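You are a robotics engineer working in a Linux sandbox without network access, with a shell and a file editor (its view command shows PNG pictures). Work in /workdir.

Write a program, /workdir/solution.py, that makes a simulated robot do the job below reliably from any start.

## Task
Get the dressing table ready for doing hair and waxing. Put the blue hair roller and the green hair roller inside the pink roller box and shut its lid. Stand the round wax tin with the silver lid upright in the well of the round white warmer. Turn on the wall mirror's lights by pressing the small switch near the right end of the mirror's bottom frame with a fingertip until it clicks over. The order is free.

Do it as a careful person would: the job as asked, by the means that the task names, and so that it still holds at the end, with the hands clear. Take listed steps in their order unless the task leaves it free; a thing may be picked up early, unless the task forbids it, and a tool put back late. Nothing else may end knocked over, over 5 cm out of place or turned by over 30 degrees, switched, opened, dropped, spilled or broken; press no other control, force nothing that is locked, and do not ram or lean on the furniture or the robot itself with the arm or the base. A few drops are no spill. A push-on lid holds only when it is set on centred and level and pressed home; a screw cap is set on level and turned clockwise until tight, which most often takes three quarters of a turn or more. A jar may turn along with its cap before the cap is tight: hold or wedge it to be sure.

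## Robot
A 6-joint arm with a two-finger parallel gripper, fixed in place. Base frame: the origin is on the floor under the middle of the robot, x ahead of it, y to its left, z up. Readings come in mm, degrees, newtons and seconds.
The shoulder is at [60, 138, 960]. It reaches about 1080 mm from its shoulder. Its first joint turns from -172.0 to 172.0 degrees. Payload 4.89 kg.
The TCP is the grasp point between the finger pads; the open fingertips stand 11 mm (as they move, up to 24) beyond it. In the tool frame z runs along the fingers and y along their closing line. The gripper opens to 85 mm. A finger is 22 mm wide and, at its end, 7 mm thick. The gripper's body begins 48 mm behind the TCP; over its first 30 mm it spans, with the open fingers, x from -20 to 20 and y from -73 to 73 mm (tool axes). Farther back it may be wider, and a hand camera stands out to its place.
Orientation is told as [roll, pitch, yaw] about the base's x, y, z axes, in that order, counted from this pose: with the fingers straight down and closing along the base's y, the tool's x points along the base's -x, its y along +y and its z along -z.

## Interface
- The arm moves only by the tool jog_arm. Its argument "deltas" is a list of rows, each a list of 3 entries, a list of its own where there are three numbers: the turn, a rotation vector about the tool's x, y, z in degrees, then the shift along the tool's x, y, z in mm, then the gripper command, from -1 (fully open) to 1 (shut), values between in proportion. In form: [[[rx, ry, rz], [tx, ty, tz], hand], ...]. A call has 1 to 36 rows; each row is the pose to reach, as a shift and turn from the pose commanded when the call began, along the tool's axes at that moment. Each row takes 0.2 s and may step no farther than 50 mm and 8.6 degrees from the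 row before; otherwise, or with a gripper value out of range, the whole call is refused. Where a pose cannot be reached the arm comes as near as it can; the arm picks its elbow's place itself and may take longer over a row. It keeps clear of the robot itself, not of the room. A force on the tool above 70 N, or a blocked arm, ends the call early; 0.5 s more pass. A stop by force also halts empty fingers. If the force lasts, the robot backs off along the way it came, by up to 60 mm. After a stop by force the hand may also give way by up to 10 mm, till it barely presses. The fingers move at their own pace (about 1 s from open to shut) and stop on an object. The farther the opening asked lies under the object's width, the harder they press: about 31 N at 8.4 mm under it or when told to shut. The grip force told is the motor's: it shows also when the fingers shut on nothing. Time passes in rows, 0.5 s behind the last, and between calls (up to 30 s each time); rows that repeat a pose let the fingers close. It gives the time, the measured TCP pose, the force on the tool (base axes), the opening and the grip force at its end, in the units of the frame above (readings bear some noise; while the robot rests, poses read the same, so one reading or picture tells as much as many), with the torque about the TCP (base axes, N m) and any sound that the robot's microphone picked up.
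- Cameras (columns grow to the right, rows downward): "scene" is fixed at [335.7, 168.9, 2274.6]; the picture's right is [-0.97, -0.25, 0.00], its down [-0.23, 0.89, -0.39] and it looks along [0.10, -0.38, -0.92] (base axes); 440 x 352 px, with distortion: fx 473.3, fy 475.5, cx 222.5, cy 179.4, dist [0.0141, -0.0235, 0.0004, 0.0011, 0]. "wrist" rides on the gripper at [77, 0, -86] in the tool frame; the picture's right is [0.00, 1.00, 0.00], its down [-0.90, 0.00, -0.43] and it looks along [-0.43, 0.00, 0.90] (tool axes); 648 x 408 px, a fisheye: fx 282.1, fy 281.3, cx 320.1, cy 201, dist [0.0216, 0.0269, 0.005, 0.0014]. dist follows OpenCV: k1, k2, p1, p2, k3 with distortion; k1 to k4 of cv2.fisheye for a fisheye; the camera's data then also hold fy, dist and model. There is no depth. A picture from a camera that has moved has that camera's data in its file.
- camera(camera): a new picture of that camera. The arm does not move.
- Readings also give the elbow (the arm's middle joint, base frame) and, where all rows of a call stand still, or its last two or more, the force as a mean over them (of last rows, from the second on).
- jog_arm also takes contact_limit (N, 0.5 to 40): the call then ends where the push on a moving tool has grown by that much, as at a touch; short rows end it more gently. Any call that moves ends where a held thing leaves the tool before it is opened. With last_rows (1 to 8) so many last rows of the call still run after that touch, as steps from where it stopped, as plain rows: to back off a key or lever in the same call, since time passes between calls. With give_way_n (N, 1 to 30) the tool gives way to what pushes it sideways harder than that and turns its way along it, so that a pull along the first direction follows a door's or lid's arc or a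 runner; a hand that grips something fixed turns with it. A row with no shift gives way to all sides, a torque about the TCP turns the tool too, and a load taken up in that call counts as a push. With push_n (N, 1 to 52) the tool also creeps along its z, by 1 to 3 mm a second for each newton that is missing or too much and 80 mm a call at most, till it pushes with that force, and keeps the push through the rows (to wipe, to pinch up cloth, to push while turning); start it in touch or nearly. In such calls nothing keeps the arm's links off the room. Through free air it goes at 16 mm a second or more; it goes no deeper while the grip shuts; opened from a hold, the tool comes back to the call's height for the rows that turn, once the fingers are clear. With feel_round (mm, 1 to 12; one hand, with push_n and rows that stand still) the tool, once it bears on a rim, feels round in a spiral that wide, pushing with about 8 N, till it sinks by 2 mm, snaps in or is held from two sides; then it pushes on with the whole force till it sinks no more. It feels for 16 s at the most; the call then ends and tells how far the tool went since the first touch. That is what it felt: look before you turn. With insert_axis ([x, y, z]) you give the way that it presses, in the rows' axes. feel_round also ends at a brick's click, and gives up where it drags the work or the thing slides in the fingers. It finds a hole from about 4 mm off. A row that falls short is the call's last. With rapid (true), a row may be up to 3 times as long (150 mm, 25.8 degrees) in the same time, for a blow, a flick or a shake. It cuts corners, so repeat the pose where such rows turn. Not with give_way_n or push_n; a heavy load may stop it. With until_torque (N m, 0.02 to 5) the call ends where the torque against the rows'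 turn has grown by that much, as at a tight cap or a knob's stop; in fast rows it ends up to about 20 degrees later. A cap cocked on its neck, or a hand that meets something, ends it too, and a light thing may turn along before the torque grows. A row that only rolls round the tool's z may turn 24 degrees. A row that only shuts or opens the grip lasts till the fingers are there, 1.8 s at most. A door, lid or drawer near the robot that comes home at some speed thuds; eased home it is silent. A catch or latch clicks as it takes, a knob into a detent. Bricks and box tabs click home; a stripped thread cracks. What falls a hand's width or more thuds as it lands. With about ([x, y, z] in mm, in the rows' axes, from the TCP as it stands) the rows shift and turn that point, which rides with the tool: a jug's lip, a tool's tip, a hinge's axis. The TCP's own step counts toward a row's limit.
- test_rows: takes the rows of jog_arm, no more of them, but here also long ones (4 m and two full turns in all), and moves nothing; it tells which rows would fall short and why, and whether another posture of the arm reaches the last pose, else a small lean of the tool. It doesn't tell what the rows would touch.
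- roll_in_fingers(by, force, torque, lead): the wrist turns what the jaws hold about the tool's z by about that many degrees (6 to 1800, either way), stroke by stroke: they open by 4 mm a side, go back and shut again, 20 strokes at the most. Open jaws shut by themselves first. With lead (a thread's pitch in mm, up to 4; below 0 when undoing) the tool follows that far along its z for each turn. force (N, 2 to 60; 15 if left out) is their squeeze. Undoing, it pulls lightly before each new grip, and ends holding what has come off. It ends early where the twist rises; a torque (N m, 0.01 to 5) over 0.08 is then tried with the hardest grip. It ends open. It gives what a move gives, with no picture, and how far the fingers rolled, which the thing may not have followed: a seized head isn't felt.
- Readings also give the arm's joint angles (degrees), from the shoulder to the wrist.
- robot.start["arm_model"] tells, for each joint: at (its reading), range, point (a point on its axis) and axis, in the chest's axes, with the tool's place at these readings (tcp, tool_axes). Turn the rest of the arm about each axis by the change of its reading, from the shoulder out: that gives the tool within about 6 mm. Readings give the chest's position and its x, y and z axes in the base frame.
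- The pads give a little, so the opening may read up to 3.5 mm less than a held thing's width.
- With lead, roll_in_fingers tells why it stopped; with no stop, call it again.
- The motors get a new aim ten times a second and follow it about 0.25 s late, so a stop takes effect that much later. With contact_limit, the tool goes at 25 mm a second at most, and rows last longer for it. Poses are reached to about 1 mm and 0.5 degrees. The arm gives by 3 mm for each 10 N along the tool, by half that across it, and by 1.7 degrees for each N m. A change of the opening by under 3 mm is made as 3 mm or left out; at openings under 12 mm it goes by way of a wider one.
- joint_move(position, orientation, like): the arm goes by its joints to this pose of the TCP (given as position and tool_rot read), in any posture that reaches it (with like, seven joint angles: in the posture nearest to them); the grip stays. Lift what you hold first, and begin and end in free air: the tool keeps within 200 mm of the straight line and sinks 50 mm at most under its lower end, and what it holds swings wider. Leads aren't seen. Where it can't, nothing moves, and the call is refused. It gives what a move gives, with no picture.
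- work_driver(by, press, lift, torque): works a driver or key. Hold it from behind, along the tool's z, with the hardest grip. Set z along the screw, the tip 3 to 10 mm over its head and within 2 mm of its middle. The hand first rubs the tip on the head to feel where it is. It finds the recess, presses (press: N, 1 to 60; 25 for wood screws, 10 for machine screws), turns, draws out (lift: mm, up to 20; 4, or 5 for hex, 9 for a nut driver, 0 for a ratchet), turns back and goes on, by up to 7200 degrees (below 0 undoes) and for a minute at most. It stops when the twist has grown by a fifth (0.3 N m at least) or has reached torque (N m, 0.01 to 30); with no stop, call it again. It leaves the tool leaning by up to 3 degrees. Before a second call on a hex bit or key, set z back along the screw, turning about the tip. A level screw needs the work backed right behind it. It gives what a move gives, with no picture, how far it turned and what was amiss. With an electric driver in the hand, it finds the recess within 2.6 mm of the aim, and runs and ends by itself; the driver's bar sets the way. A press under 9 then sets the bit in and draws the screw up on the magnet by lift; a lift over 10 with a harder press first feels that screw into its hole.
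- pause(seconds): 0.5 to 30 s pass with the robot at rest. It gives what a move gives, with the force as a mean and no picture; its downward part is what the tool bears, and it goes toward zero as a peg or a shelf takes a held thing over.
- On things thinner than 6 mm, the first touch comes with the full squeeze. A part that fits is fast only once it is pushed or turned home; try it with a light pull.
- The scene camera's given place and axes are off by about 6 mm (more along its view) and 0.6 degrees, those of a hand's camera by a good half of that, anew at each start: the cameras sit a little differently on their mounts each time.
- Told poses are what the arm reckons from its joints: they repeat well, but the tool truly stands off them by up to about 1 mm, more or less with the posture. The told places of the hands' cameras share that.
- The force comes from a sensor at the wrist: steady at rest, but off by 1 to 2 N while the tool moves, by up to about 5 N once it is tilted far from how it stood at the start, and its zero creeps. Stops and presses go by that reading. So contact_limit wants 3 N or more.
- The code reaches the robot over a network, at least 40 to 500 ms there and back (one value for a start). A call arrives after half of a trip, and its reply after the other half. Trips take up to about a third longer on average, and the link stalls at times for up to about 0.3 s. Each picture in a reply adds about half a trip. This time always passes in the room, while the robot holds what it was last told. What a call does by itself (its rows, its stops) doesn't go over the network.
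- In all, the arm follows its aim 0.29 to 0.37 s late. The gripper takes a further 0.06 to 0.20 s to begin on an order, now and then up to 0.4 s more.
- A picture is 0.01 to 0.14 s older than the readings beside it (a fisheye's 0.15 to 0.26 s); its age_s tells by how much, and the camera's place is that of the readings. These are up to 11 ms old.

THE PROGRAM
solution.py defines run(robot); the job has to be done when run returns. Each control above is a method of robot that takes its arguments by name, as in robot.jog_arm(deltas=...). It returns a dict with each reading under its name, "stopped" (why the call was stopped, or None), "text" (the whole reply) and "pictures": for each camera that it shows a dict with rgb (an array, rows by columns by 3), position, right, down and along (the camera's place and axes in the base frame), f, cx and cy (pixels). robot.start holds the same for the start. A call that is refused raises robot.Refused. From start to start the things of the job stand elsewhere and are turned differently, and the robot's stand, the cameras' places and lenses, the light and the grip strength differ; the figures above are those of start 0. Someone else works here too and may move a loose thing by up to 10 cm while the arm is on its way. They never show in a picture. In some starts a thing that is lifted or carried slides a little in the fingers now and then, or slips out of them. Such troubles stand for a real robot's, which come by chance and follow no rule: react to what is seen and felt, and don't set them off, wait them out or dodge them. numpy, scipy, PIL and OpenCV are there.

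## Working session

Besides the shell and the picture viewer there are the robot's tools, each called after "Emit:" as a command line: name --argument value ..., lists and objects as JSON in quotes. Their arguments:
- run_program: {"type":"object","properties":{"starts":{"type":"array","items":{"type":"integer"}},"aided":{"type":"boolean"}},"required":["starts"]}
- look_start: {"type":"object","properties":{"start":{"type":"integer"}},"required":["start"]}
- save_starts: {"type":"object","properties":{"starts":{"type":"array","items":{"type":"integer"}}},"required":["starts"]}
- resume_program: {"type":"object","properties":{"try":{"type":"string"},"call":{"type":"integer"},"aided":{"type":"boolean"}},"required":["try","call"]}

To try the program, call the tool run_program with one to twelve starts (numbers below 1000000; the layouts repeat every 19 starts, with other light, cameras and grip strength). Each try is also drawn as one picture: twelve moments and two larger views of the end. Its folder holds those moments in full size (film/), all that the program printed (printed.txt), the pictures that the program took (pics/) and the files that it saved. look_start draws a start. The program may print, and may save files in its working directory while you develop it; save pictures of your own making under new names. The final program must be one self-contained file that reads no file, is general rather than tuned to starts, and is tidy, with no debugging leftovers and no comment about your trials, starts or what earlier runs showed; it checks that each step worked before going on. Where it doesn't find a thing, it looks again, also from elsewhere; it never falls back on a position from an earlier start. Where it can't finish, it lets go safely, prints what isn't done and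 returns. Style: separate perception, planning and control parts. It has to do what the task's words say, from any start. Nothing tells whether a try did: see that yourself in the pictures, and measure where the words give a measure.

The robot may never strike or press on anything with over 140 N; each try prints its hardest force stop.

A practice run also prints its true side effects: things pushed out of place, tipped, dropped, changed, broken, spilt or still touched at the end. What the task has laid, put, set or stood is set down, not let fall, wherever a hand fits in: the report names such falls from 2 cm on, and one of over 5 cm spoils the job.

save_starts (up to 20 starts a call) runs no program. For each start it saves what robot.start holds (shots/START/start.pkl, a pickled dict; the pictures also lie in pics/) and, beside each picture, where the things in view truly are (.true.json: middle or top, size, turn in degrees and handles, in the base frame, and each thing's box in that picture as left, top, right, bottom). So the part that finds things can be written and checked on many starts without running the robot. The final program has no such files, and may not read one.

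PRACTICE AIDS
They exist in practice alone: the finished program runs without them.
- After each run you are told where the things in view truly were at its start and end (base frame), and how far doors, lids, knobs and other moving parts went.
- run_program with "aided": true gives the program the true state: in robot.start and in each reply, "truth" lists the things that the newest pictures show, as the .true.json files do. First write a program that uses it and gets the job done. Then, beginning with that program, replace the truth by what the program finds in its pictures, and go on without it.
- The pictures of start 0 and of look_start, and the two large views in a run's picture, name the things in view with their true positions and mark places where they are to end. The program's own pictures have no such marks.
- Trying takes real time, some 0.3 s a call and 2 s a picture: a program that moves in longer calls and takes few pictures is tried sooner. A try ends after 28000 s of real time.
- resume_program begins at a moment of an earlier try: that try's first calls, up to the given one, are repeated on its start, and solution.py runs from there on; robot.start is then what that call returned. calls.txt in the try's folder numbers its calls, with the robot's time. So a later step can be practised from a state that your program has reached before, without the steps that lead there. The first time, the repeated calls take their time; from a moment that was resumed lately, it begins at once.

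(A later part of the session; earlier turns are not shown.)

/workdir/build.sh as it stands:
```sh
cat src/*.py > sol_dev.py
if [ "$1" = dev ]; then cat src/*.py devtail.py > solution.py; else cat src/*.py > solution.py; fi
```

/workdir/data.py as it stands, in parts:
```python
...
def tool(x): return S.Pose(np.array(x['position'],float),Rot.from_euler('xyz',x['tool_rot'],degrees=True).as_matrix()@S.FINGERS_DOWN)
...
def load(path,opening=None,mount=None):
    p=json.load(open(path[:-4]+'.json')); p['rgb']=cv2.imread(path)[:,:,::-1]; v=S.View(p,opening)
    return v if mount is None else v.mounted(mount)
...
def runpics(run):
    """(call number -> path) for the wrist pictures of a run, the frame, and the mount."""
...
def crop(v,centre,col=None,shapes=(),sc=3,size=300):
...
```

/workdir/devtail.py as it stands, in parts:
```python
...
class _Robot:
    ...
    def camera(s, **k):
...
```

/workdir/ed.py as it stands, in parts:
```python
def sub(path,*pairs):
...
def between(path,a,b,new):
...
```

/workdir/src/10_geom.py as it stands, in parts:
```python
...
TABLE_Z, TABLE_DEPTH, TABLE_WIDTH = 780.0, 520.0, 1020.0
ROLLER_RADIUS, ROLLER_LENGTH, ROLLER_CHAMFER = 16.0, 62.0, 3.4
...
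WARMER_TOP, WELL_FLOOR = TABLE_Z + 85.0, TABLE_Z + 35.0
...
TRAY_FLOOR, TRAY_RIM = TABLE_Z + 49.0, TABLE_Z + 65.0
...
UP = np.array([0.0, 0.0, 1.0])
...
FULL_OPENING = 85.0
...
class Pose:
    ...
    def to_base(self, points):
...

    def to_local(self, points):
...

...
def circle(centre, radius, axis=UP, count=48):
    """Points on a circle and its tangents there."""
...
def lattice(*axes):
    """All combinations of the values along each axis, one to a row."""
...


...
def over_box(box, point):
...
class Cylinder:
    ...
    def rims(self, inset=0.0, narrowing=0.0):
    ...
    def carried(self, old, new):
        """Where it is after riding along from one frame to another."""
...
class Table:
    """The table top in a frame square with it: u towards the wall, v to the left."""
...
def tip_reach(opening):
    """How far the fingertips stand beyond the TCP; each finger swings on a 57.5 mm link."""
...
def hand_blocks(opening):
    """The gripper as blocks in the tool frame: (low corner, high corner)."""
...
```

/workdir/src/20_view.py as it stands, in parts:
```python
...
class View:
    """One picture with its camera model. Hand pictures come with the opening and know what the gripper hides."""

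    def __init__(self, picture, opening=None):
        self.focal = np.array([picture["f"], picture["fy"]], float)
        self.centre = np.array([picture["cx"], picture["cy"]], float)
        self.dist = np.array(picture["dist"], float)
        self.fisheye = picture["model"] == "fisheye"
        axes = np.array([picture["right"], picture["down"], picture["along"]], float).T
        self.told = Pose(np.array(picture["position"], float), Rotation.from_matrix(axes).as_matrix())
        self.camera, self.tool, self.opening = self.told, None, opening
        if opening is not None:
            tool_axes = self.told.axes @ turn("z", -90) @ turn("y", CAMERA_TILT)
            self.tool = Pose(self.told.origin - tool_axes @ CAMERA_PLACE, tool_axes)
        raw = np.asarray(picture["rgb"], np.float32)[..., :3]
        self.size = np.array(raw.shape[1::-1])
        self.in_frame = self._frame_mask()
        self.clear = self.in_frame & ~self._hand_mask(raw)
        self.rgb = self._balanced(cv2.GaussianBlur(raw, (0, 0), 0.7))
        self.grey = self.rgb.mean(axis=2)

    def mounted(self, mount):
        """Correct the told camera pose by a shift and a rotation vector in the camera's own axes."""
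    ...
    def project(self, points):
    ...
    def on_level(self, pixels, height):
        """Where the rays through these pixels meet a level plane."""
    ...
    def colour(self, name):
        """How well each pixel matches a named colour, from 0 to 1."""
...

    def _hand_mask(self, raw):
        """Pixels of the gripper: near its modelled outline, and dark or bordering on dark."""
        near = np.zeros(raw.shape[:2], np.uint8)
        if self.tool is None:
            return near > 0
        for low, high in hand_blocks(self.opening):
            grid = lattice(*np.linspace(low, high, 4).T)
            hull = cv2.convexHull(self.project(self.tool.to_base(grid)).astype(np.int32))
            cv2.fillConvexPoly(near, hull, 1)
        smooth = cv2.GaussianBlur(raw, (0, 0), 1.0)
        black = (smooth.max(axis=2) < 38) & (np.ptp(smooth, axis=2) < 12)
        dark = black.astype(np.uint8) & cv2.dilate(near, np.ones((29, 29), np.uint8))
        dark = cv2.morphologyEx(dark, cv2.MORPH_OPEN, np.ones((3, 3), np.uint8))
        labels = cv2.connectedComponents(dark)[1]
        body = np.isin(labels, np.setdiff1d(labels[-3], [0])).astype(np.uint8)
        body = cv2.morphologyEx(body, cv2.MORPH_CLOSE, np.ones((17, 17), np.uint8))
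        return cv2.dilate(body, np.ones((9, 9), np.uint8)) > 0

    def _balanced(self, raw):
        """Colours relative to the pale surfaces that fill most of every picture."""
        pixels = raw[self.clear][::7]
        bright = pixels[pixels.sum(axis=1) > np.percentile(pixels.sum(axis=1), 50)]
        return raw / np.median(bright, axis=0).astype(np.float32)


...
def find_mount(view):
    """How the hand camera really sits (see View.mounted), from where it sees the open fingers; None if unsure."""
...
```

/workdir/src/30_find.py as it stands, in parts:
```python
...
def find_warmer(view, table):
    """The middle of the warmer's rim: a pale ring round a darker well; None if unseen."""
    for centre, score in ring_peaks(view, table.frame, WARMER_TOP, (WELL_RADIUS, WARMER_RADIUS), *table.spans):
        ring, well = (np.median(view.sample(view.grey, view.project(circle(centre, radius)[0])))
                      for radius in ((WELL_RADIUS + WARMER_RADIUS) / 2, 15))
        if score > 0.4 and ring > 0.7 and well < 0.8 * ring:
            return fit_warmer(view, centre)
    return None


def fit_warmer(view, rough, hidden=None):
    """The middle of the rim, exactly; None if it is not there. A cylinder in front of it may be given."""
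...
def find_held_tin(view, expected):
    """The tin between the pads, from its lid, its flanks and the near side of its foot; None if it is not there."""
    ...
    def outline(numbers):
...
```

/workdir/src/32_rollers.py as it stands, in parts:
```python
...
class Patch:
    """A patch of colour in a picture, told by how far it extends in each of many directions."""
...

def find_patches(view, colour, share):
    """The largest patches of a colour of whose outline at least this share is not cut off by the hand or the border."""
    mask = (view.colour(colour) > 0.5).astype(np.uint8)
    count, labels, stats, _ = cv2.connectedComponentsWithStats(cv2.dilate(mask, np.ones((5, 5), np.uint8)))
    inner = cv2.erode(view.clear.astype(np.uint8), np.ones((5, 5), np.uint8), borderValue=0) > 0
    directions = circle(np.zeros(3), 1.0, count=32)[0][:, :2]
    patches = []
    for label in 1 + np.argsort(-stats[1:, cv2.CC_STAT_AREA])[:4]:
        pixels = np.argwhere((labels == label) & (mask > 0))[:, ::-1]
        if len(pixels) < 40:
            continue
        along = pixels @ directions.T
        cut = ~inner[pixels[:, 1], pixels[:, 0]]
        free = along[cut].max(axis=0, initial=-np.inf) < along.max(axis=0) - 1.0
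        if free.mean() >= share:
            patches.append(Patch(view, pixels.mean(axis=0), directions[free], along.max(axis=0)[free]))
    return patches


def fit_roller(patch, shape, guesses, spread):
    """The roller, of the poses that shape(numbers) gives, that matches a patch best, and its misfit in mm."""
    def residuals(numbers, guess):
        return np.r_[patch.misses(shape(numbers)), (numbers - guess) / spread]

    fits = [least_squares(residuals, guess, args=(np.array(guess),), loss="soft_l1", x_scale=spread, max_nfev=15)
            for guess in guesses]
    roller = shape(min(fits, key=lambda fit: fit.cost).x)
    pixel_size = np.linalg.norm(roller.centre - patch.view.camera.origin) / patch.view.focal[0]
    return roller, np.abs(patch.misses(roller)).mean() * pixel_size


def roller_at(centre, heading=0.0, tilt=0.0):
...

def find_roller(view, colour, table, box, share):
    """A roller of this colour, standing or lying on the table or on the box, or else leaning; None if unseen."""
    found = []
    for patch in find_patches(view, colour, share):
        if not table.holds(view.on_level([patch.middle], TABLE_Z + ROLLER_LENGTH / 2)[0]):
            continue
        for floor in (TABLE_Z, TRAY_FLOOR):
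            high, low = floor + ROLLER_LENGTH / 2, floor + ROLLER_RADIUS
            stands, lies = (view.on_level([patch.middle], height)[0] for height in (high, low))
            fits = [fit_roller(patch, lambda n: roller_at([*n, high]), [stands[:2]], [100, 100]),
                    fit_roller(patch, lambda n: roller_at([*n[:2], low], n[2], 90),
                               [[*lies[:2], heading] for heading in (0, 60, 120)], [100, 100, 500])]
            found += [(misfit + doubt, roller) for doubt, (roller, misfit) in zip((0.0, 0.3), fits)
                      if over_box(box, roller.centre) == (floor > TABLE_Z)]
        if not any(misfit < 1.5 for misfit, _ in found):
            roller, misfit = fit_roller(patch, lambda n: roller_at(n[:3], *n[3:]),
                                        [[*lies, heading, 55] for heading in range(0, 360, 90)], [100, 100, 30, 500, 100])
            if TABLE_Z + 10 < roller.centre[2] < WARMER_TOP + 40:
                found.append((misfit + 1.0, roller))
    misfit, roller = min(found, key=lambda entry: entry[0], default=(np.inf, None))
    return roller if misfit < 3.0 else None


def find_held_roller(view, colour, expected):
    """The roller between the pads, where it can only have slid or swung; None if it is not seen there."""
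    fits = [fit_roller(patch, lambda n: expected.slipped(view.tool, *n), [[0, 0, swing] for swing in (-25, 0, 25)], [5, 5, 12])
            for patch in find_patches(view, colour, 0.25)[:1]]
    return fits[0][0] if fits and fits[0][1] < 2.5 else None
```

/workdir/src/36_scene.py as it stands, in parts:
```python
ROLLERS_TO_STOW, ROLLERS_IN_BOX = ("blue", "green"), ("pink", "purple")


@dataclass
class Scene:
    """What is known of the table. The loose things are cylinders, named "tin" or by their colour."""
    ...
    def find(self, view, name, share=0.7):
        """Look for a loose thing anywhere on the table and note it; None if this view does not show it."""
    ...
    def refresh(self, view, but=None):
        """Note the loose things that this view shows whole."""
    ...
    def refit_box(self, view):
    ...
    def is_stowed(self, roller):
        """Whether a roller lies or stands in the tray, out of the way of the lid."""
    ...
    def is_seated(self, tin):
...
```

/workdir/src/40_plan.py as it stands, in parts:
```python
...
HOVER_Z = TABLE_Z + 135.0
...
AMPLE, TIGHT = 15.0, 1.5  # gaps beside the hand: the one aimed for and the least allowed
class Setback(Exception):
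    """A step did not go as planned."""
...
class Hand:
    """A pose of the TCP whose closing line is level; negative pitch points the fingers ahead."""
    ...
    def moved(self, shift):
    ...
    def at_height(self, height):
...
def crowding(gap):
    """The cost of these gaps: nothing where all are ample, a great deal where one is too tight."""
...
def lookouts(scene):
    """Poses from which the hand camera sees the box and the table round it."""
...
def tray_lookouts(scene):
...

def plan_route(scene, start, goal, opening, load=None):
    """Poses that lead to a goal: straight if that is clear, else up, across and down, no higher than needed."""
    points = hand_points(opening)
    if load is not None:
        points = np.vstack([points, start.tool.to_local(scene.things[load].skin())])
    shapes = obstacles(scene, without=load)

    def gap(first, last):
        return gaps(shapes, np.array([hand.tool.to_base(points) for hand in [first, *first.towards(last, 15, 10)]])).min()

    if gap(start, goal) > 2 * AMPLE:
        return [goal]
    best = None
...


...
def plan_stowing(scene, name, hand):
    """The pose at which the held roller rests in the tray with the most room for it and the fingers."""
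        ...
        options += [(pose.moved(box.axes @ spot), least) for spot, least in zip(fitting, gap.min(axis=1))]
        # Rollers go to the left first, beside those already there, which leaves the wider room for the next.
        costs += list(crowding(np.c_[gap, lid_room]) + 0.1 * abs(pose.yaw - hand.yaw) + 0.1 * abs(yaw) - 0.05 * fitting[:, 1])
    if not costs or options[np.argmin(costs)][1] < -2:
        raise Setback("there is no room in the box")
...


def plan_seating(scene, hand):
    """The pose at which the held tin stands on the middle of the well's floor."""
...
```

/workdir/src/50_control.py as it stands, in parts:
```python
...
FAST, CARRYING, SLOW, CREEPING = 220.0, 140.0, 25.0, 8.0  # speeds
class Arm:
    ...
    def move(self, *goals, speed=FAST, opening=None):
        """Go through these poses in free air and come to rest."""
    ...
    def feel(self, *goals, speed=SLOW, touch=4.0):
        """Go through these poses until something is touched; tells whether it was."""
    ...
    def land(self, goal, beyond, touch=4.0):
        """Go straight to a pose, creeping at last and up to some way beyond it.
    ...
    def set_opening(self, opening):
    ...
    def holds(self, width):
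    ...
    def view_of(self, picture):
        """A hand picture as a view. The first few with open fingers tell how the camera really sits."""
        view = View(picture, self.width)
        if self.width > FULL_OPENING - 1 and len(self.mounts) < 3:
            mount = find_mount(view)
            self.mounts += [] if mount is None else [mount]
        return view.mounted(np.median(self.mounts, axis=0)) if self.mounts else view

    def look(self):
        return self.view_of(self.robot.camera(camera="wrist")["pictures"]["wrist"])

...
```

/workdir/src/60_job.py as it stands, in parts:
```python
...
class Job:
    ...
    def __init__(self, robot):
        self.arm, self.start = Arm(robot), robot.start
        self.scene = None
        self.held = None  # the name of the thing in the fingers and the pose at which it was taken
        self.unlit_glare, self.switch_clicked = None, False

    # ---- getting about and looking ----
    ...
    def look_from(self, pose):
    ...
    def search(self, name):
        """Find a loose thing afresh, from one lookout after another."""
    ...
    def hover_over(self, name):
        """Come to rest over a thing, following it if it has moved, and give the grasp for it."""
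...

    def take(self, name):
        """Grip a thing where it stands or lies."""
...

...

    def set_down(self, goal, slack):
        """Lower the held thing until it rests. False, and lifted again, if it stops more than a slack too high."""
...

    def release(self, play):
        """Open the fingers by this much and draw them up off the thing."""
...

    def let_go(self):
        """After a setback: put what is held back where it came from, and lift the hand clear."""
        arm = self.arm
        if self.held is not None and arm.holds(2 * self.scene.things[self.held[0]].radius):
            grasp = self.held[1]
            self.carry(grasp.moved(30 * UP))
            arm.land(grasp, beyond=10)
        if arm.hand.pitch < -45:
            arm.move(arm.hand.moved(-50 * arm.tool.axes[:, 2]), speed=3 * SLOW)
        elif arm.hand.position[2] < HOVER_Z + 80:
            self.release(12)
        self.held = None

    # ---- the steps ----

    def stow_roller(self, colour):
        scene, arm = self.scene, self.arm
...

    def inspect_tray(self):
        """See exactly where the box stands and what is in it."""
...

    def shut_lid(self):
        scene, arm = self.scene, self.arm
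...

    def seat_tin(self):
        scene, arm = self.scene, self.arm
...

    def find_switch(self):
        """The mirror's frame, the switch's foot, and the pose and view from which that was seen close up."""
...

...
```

```bash
cd /workdir && python - <<'E'
from ed import *
between('32_rollers.py','def find_patches','def fit_roller','''def solid_part(patch, clear):
    """A patch with its dark bore filled in, and without thin fringes such as its gleam in a chrome wall."""
    hull = cv2.fillConvexPoly(np.zeros_like(patch), cv2.convexHull(cv2.findNonZero(patch)), 1)
    closed = cv2.morphologyEx(patch, cv2.MORPH_CLOSE, np.ones((3, 3), np.uint8))
    solid = hull & ndimage.binary_fill_holes(closed | ~clear)
    depth = cv2.distanceTransform(solid, cv2.DIST_L2, 5)
    cores = ndimage.label(depth > 0.45 * depth.max())[0]
    outside_core = (cores != cores.flat[depth.argmax()]).astype(np.uint8)
    return (cv2.distanceTransform(outside_core, cv2.DIST_L2, 5) <= 0.45 * depth.max() + 1.5) & (solid > 0) & clear


def find_patches(view, colour, share):
    """The largest patches of a colour of whose outline at least this share is not cut off by the hand or the border."""
    mask = (view.colour(colour) > 0.5).astype(np.uint8)
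    _, labels, stats, _ = cv2.connectedComponentsWithStats(cv2.dilate(mask, np.ones((3, 3), np.uint8)))
    inner = cv2.erode(view.clear.astype(np.uint8), np.ones((5, 5), np.uint8), borderValue=0) > 0
    directions = circle(np.zeros(3), 1.0, count=32)[0][:, :2]
    patches = []
    for label in 1 + np.argsort(-stats[1:, cv2.CC_STAT_AREA])[:4]:
        if stats[label, cv2.CC_STAT_AREA] < 80:
            break
        pixels = np.argwhere(solid_part(mask & (labels == label), view.clear))[:, ::-1]
        along = pixels @ directions.T
        cut = ~inner[pixels[:, 1], pixels[:, 0]]
        extents = along.max(axis=0, initial=-np.inf)
        free = along[cut].max(axis=0, initial=-np.inf) < extents - 1.0
        if free.mean() >= share:
            patches.append(Patch(view, pixels.mean(axis=0), directions[free], extents[free]))
    return patches


''')
between('32_rollers.py','def find_roller','def find_held_roller','''def resting_rollers(patch, box):
    """Rollers that stand or lie on the table or on the box where a patch is, each with its misfit."""
    found = []
    for floor in (TABLE_Z, TRAY_FLOOR):
        high, low = floor + ROLLER_LENGTH / 2, floor + ROLLER_RADIUS
        stands, lies = (patch.view.on_level([patch.middle], height)[0] for height in (high, low))
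        if over_box(box, stands) == (floor > TABLE_Z):
            found.append(fit_roller(patch, lambda n: roller_at([*n, high]), [stands[:2]], [100, 100]))
        if over_box(box, lies) == (floor > TABLE_Z) and not any(misfit < 0.6 for _, misfit in found):
            roller, misfit = fit_roller(patch, lambda n: roller_at([*n[:2], low], n[2], 90),
                                        [[*lies[:2], heading] for heading in (0, 60, 120)], [100, 100, 500])
            found.append((roller, misfit + 0.3))
    return found


def leaning_rollers(patch, box):
    """The roller in any other pose that fits a patch, with its misfit, if it could be resting there."""
    rough = patch.view.on_level([patch.middle], TABLE_Z + 45)[0]
    roller, misfit = fit_roller(patch, lambda n: roller_at(n[:3], *n[3:]),
                                [[*rough, heading, 55] for heading in range(0, 360, 90)], [100, 100, 30, 500, 100])
    highest_support = TRAY_RIM if over_box(box, roller.centre) else WELL_FLOOR
    return [(roller, misfit + 1.2)] if TABLE_Z - 8 < roller.rims()[:, 2].min() < highest_support + 5 else []


def find_roller(view, colour, table, box, share):
    """The roller of this colour, wherever it rests on the table or the box; None if unseen."""
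    patches = [patch for patch in find_patches(view, colour, share)
               if table.holds(view.on_level([patch.middle], TABLE_Z + ROLLER_LENGTH / 2)[0])]
    found = [fit for patch in patches for fit in resting_rollers(patch, box)]
    if colour in ROLLERS_TO_STOW and not any(misfit < 1.6 for _, misfit in found):
        found += [fit for patch in patches[:1] for fit in leaning_rollers(patch, box)]
    roller, misfit = min(found, key=lambda fit: fit[1], default=(None, np.inf))
    return roller if misfit < 2.8 else None


''')
sub('32_rollers.py','[5, 5, 12])','[8, 10, 20])','@dataclass\nclass Patch:','ROLLERS_TO_STOW, ROLLERS_IN_BOX = ("blue", "green"), ("pink", "purple")\n\n\n@dataclass\nclass Patch:')
sub('36_scene.py','ROLLERS_TO_STOW, ROLLERS_IN_BOX = ("blue", "green"), ("pink", "purple")\n\n\n','')
sub('20_view.py','def __init__(self, picture, opening=None):','def __init__(self, picture, opening=None, mount=(0, 0, 0, 0, 0, 0)):',
'''        self.camera, self.tool, self.opening = self.told, None, opening
''','''        self.tool, self.opening = None, opening
        self.mounted(np.array(mount, float))
''')
between('20_view.py','    def _hand_mask','    def _balanced','''    def _hand_mask(self, raw):
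        """Pixels of the gripper: its fingers' ends, and what is dark near the rest of its modelled outline."""
        near, ends = (np.zeros(raw.shape[:2], np.uint8) for _ in range(2))
        if self.tool is None:
            return near > 0
        for low, high in hand_blocks(self.opening):
            grid = lattice(*np.linspace(low, high, 4).T)
            hull = cv2.convexHull(self.project(self.tool.to_base(grid)).astype(np.int32))
            for image in (near, ends) if low[2] > -35 else (near,):
                cv2.fillConvexPoly(image, hull, 1)
        smooth = cv2.GaussianBlur(raw, (0, 0), 1.0)
        black = (smooth.max(axis=2) < 45) & (np.ptp(smooth, axis=2) < 12)
        dark = black.astype(np.uint8) & cv2.dilate(near, np.ones((17, 17), np.uint8))
        dark = cv2.morphologyEx(dark, cv2.MORPH_OPEN, np.ones((3, 3), np.uint8)) | ends
        labels = cv2.connectedComponents(dark)[1]
        body = np.isin(labels, np.setdiff1d(labels[-3], [0])).astype(np.uint8) | ends
        body = cv2.morphologyEx(body, cv2.MORPH_CLOSE, np.ones((11, 11), np.uint8))
        return cv2.dilate(body, np.ones((7, 7), np.uint8)) > 0

''')
between('50_control.py','        view = View(picture, self.width)','    def look(self)','''        if self.width > FULL_OPENING - 1 and len(self.mounts) < 3:
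            mount = find_mount(View(picture, self.width))
            self.mounts += [] if mount is None else [mount]
        return View(picture, self.width, np.median(self.mounts or [np.zeros(6)], axis=0))

''')
sub('40_plan.py','''        # Rollers go to the left first, beside those already there, which leaves the wider room for the next.
        costs += list(crowding(np.c_[gap, lid_room]) + 0.1 * abs(pose.yaw - hand.yaw) + 0.1 * abs(yaw) - 0.05 * fitting[:, 1])
''','''        # Keeping left of the middle, by the rollers already there, leaves the wider room for the next one.
        liking = 0.1 * abs(pose.yaw - hand.yaw) + 0.1 * abs(yaw) + 0.15 * np.abs(fitting[:, 1] - 30)
        costs += list(crowding(np.c_[gap, lid_room]) + liking)
''')
E
cat > /tmp/new.py <<'E'
from ed import *
between('60_job.py','    def take(self','    def set_down','''    def take(self, name, grasp, opening):
        """Come down on a thing from above and grip it."""
        arm, thing = self.arm, self.scene.things[name]
        clear = grasp.at_height(thing.rims()[:, 2].max() + tip_reach(opening) + 10)
        arm.move(grasp.at_height(arm.hand.position[2]), clear, speed=CARRYING, opening=opening)
        if arm.feel(grasp):
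            raise Setback("the fingers met something on the way down")
        arm.set_opening(2 * thing.radius - 10)
        if not arm.holds(2 * thing.radius):
            raise Setback("the fingers did not close on it")
        self.held = name, grasp

    def carry(self, goal):
        """Take the held thing to a pose and look at it there. Gives the view and how far it has shifted in the fingers."""
        arm, name = self.arm, self.held[0]
        before = arm.tool
        try:
            arm.move(*plan_route(self.scene, arm.hand, goal, arm.width, load=name), speed=CARRYING)
        finally:
            self.scene.things[name] = self.scene.things[name].carried(before, arm.tool)
        view, expected = arm.look(), self.scene.things[name]
        seen = find_held_tin(view, expected) if name == "tin" else find_held_roller(view, name, expected)
        if not arm.holds(2 * expected.radius):
            raise Setback("it slipped out of the fingers")
        self.scene.things[name] = seen = seen or expected
        return view, np.linalg.norm(seen.centre - expected.centre) + np.linalg.norm(seen.axis - expected.axis) * seen.length / 2

''')
between('60_job.py','    def stow_roller','    def shut_lid','''    def inspect_tray(self, expecting=None):
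        """See exactly where the box stands and what is in it, from more sides if an expected roller is not made out."""
        scene = self.scene
        for pose in tray_lookouts(scene):
            view = self.look_from(pose)
            box = scene.refit_box(view)
            scene.refresh(view, but=expecting)
            roller = expecting and scene.find(view, expecting)
            if box is not None and (expecting is None or roller is not None and scene.is_stowed(roller)):
                return
        raise Setback("the box is not to be made out" if expecting is None else "it is not seen inside the box")

    def lower_into_tray(self, colour):
        place = plan_stowing(self.scene, colour, self.arm.hand)
        for _ in range(3):
            if self.carry(place.moved((TRAY_RIM - TRAY_FLOOR + AMPLE) * UP))[1] > 4:
                place = plan_stowing(self.scene, colour, self.arm.hand)
            if self.set_down(place, slack=12):
                return self.release(12)
        raise Setback("it did not come to rest in the box")

    def stow_roller(self, colour):
        scene = self.scene
        if colour not in scene.things:
            self.search(colour)
        if not scene.is_stowed(scene.things[colour]):
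            if not self.tray_known:
                self.inspect_tray()
            grasp, opening = self.hover_over(colour)
            if not scene.is_stowed(scene.things[colour]):
                self.tray_known = False
                self.take(colour, grasp, opening)
                self.lower_into_tray(colour)
        del scene.things[colour]
        self.inspect_tray(expecting=colour)
        self.tray_known = True

''')
between('60_job.py','    def seat_tin','    def find_switch','''    def lower_into_well(self):
        scene, arm = self.scene, self.arm
        for _ in range(3):
            view, _ = self.carry(plan_seating(scene, arm.hand).moved((WARMER_TOP - WELL_FLOOR + AMPLE) * UP))
            rim = fit_warmer(view, scene.warmer, hidden=scene.things["tin"])
            if rim is None:
                raise Setback("the warmer is not where it was seen")
            scene.warmer = rim
            if self.set_down(plan_seating(scene, arm.hand), slack=15):
                return self.release(7)
        raise Setback("it did not go down into the well")

    def seat_tin(self):
        scene = self.scene
        self.locate_warmer()
        self.search("tin")
        if not scene.is_seated(scene.things["tin"]):
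            self.take("tin", *self.hover_over("tin"))
            self.lower_into_well()
        for pose in well_lookouts(scene):
            tin = scene.find(self.look_from(pose), "tin")
            if tin is not None and scene.is_seated(tin):
                return
        raise Setback("it is not seen standing in the well")

    def locate_warmer(self):
        for pose in lookouts(self.scene):
            rim = find_warmer(self.look_from(pose), self.scene.table)
            if rim is not None:
                self.scene.warmer = rim
                return
        raise Setback("the warmer is not to be seen")

''')
sub('60_job.py','''        self.scene = None
''','''        self.scene, self.tray_known = None, False
''','''        self.held = None

    # ---- the steps''','''        if self.held is not None:
            self.scene.things.pop(self.held[0], None)
        self.held = None

    # ---- the steps''')
between('60_job.py','    def let_go','    # ---- the steps','''    def let_go(self):
        """After a setback: put what is held back where it came from, and draw the hand clear."""
        arm = self.arm
        if self.held is not None:
            name, grasp = self.held
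            if arm.holds(2 * self.scene.things[name].radius):
                self.carry(grasp.moved(30 * UP))
                arm.land(grasp, beyond=10)
            del self.scene.things[name]
            self.held = None
        if arm.hand.pitch < -45:
            arm.move(arm.hand.moved(-50 * arm.tool.axes[:, 2]), speed=3 * SLOW)
        elif arm.hand.position[2] < HOVER_Z + 80:
            self.release(12)

''')
sub('40_plan.py','def plan_route(','''def well_lookouts(scene):
    return [Hand(scene.warmer + scene.table.frame.axes @ offset, scene.table.frame.yaw + yaw)
            for offset, yaw in (((0, 0, 110), 0), ((50, -30, 150), -30), ((20, 0, 190), 30))]


def plan_route(''')
sub('30_find.py','''        if score > 0.4 and ring > 0.7 and well < 0.8 * ring:
            return fit_warmer(view, centre)
''','''        if score > 0.45 and ring > 0.7 and well < 0.9 * ring and np.linalg.norm(centre - view.camera.origin) < 520:
            return fit_warmer(view, centre)
''','''"""The middle of the warmer's rim: a pale ring round a darker well; None if unseen."""''','''"""The middle of the warmer's rim: a pale ring round a darker middle; None if unseen."""''')
E
PYTHONPATH=. python /tmp/new.py; sed -i 's/v=S.View(p,opening)$/v=S.View(p,opening,np.zeros(6) if mount is None else mount)/' data.py; sh build.sh dev
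cat > t8.py <<'E'
from data import *
import time
ims=[]
def pr(F,r): return None if r is None else (F.to_local(r.centre).round().tolist(),round(float(np.degrees(np.arccos(abs(r.axis[2]))))))
for run,cs in (('010_start2',(17,19,23,34,38,40,42)),('010_start4',(53,57,61,63,88,92,94))):
    P,F,m=runpics(run); T=S.Table(F,-317,127)
    for c in cs:
        v=load(P[c],85,m); t=time.time(); R={k:S.find_roller(v,k,T,F,0.7) for k in ('blue','green','pink','purple')}
        print(c,*[f'{k[0]}{pr(F,r)}' for k,r in R.items() if r],round(time.time()-t,1))
for c in (47,68,73,78,83):
    v=load(P[c],31,m); e=S.roller_at(v.tool.origin-[0,0,28.5]); r=S.find_held_roller(v,'green',e); print(c,pr(F,r))
    ims.append(crop(v,v.tool.origin,'green',[r] if r else [],sc=1.4))
grid(ims,5)
E
python t8.py
```

```text
17 b([-23.0, 60.0, 860.0], 0) p([25.0, 59.0, 860.0], 0) 1.3
19 b([-23.0, 60.0, 860.0], 0) p([25.0, 59.0, 860.0], 0) 1.1
23 b([-22.0, 60.0, 860.0], 0) p([28.0, 59.0, 860.0], 0) 1.4
34 b([-23.0, 61.0, 860.0], 0) p([59.0, -1.0, 811.0], 0) p([25.0, 59.0, 860.0], 0) 0.9
38 b([-24.0, 61.0, 860.0], 0) g([-191.0, -37.0, 811.0], 0) p([24.0, 60.0, 860.0], 0) 0.8
40 b([-23.0, 61.0, 860.0], 0) p([25.0, 59.0, 860.0], 0) 1.2
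42 b([-23.0, 60.0, 860.0], 0) p([28.0, 59.0, 860.0], 0) 1.2
53 b([-27.0, -6.0, 860.0], 0) g([-25.0, 60.0, 860.0], 0) p([27.0, -1.0, 860.0], 0) p([24.0, 60.0, 860.0], 0) 1.5
57 b([-27.0, -4.0, 860.0], 0) g([-19.0, 72.0, 845.0], 90) 1.2
61 b([-27.0, -6.0, 860.0], 0) g([-25.0, 60.0, 860.0], 0) p([26.0, 60.0, 860.0], 0) 1.6
63 b([-26.0, -7.0, 860.0], 0) g([-28.0, 57.0, 870.0], 2) p([25.0, 60.0, 860.0], 0) 1.4
88 b([-27.0, -6.0, 860.0], 0) g([-24.0, 60.0, 860.0], 0) p([26.0, -0.0, 860.0], 0) p([24.0, 60.0, 860.0], 0) 1.2
92 b([-27.0, -7.0, 860.0], 0) g([-24.0, 59.0, 860.0], 0) p([60.0, 62.0, 811.0], 0) 1.9
94 b([-26.0, -7.0, 860.0], 0) g([-29.0, 55.0, 873.0], 1) p([25.0, 59.0, 860.0], 0) 1.9
47 ([-23.0, 59.0, 894.0], 0)
68 ([-23.0, 48.0, 868.0], 15)
73 ([-14.0, 53.0, 909.0], 20)
78 ([-22.0, 51.0, 909.0], 4)
83 ([-26.0, 57.0, 879.0], 18)
```

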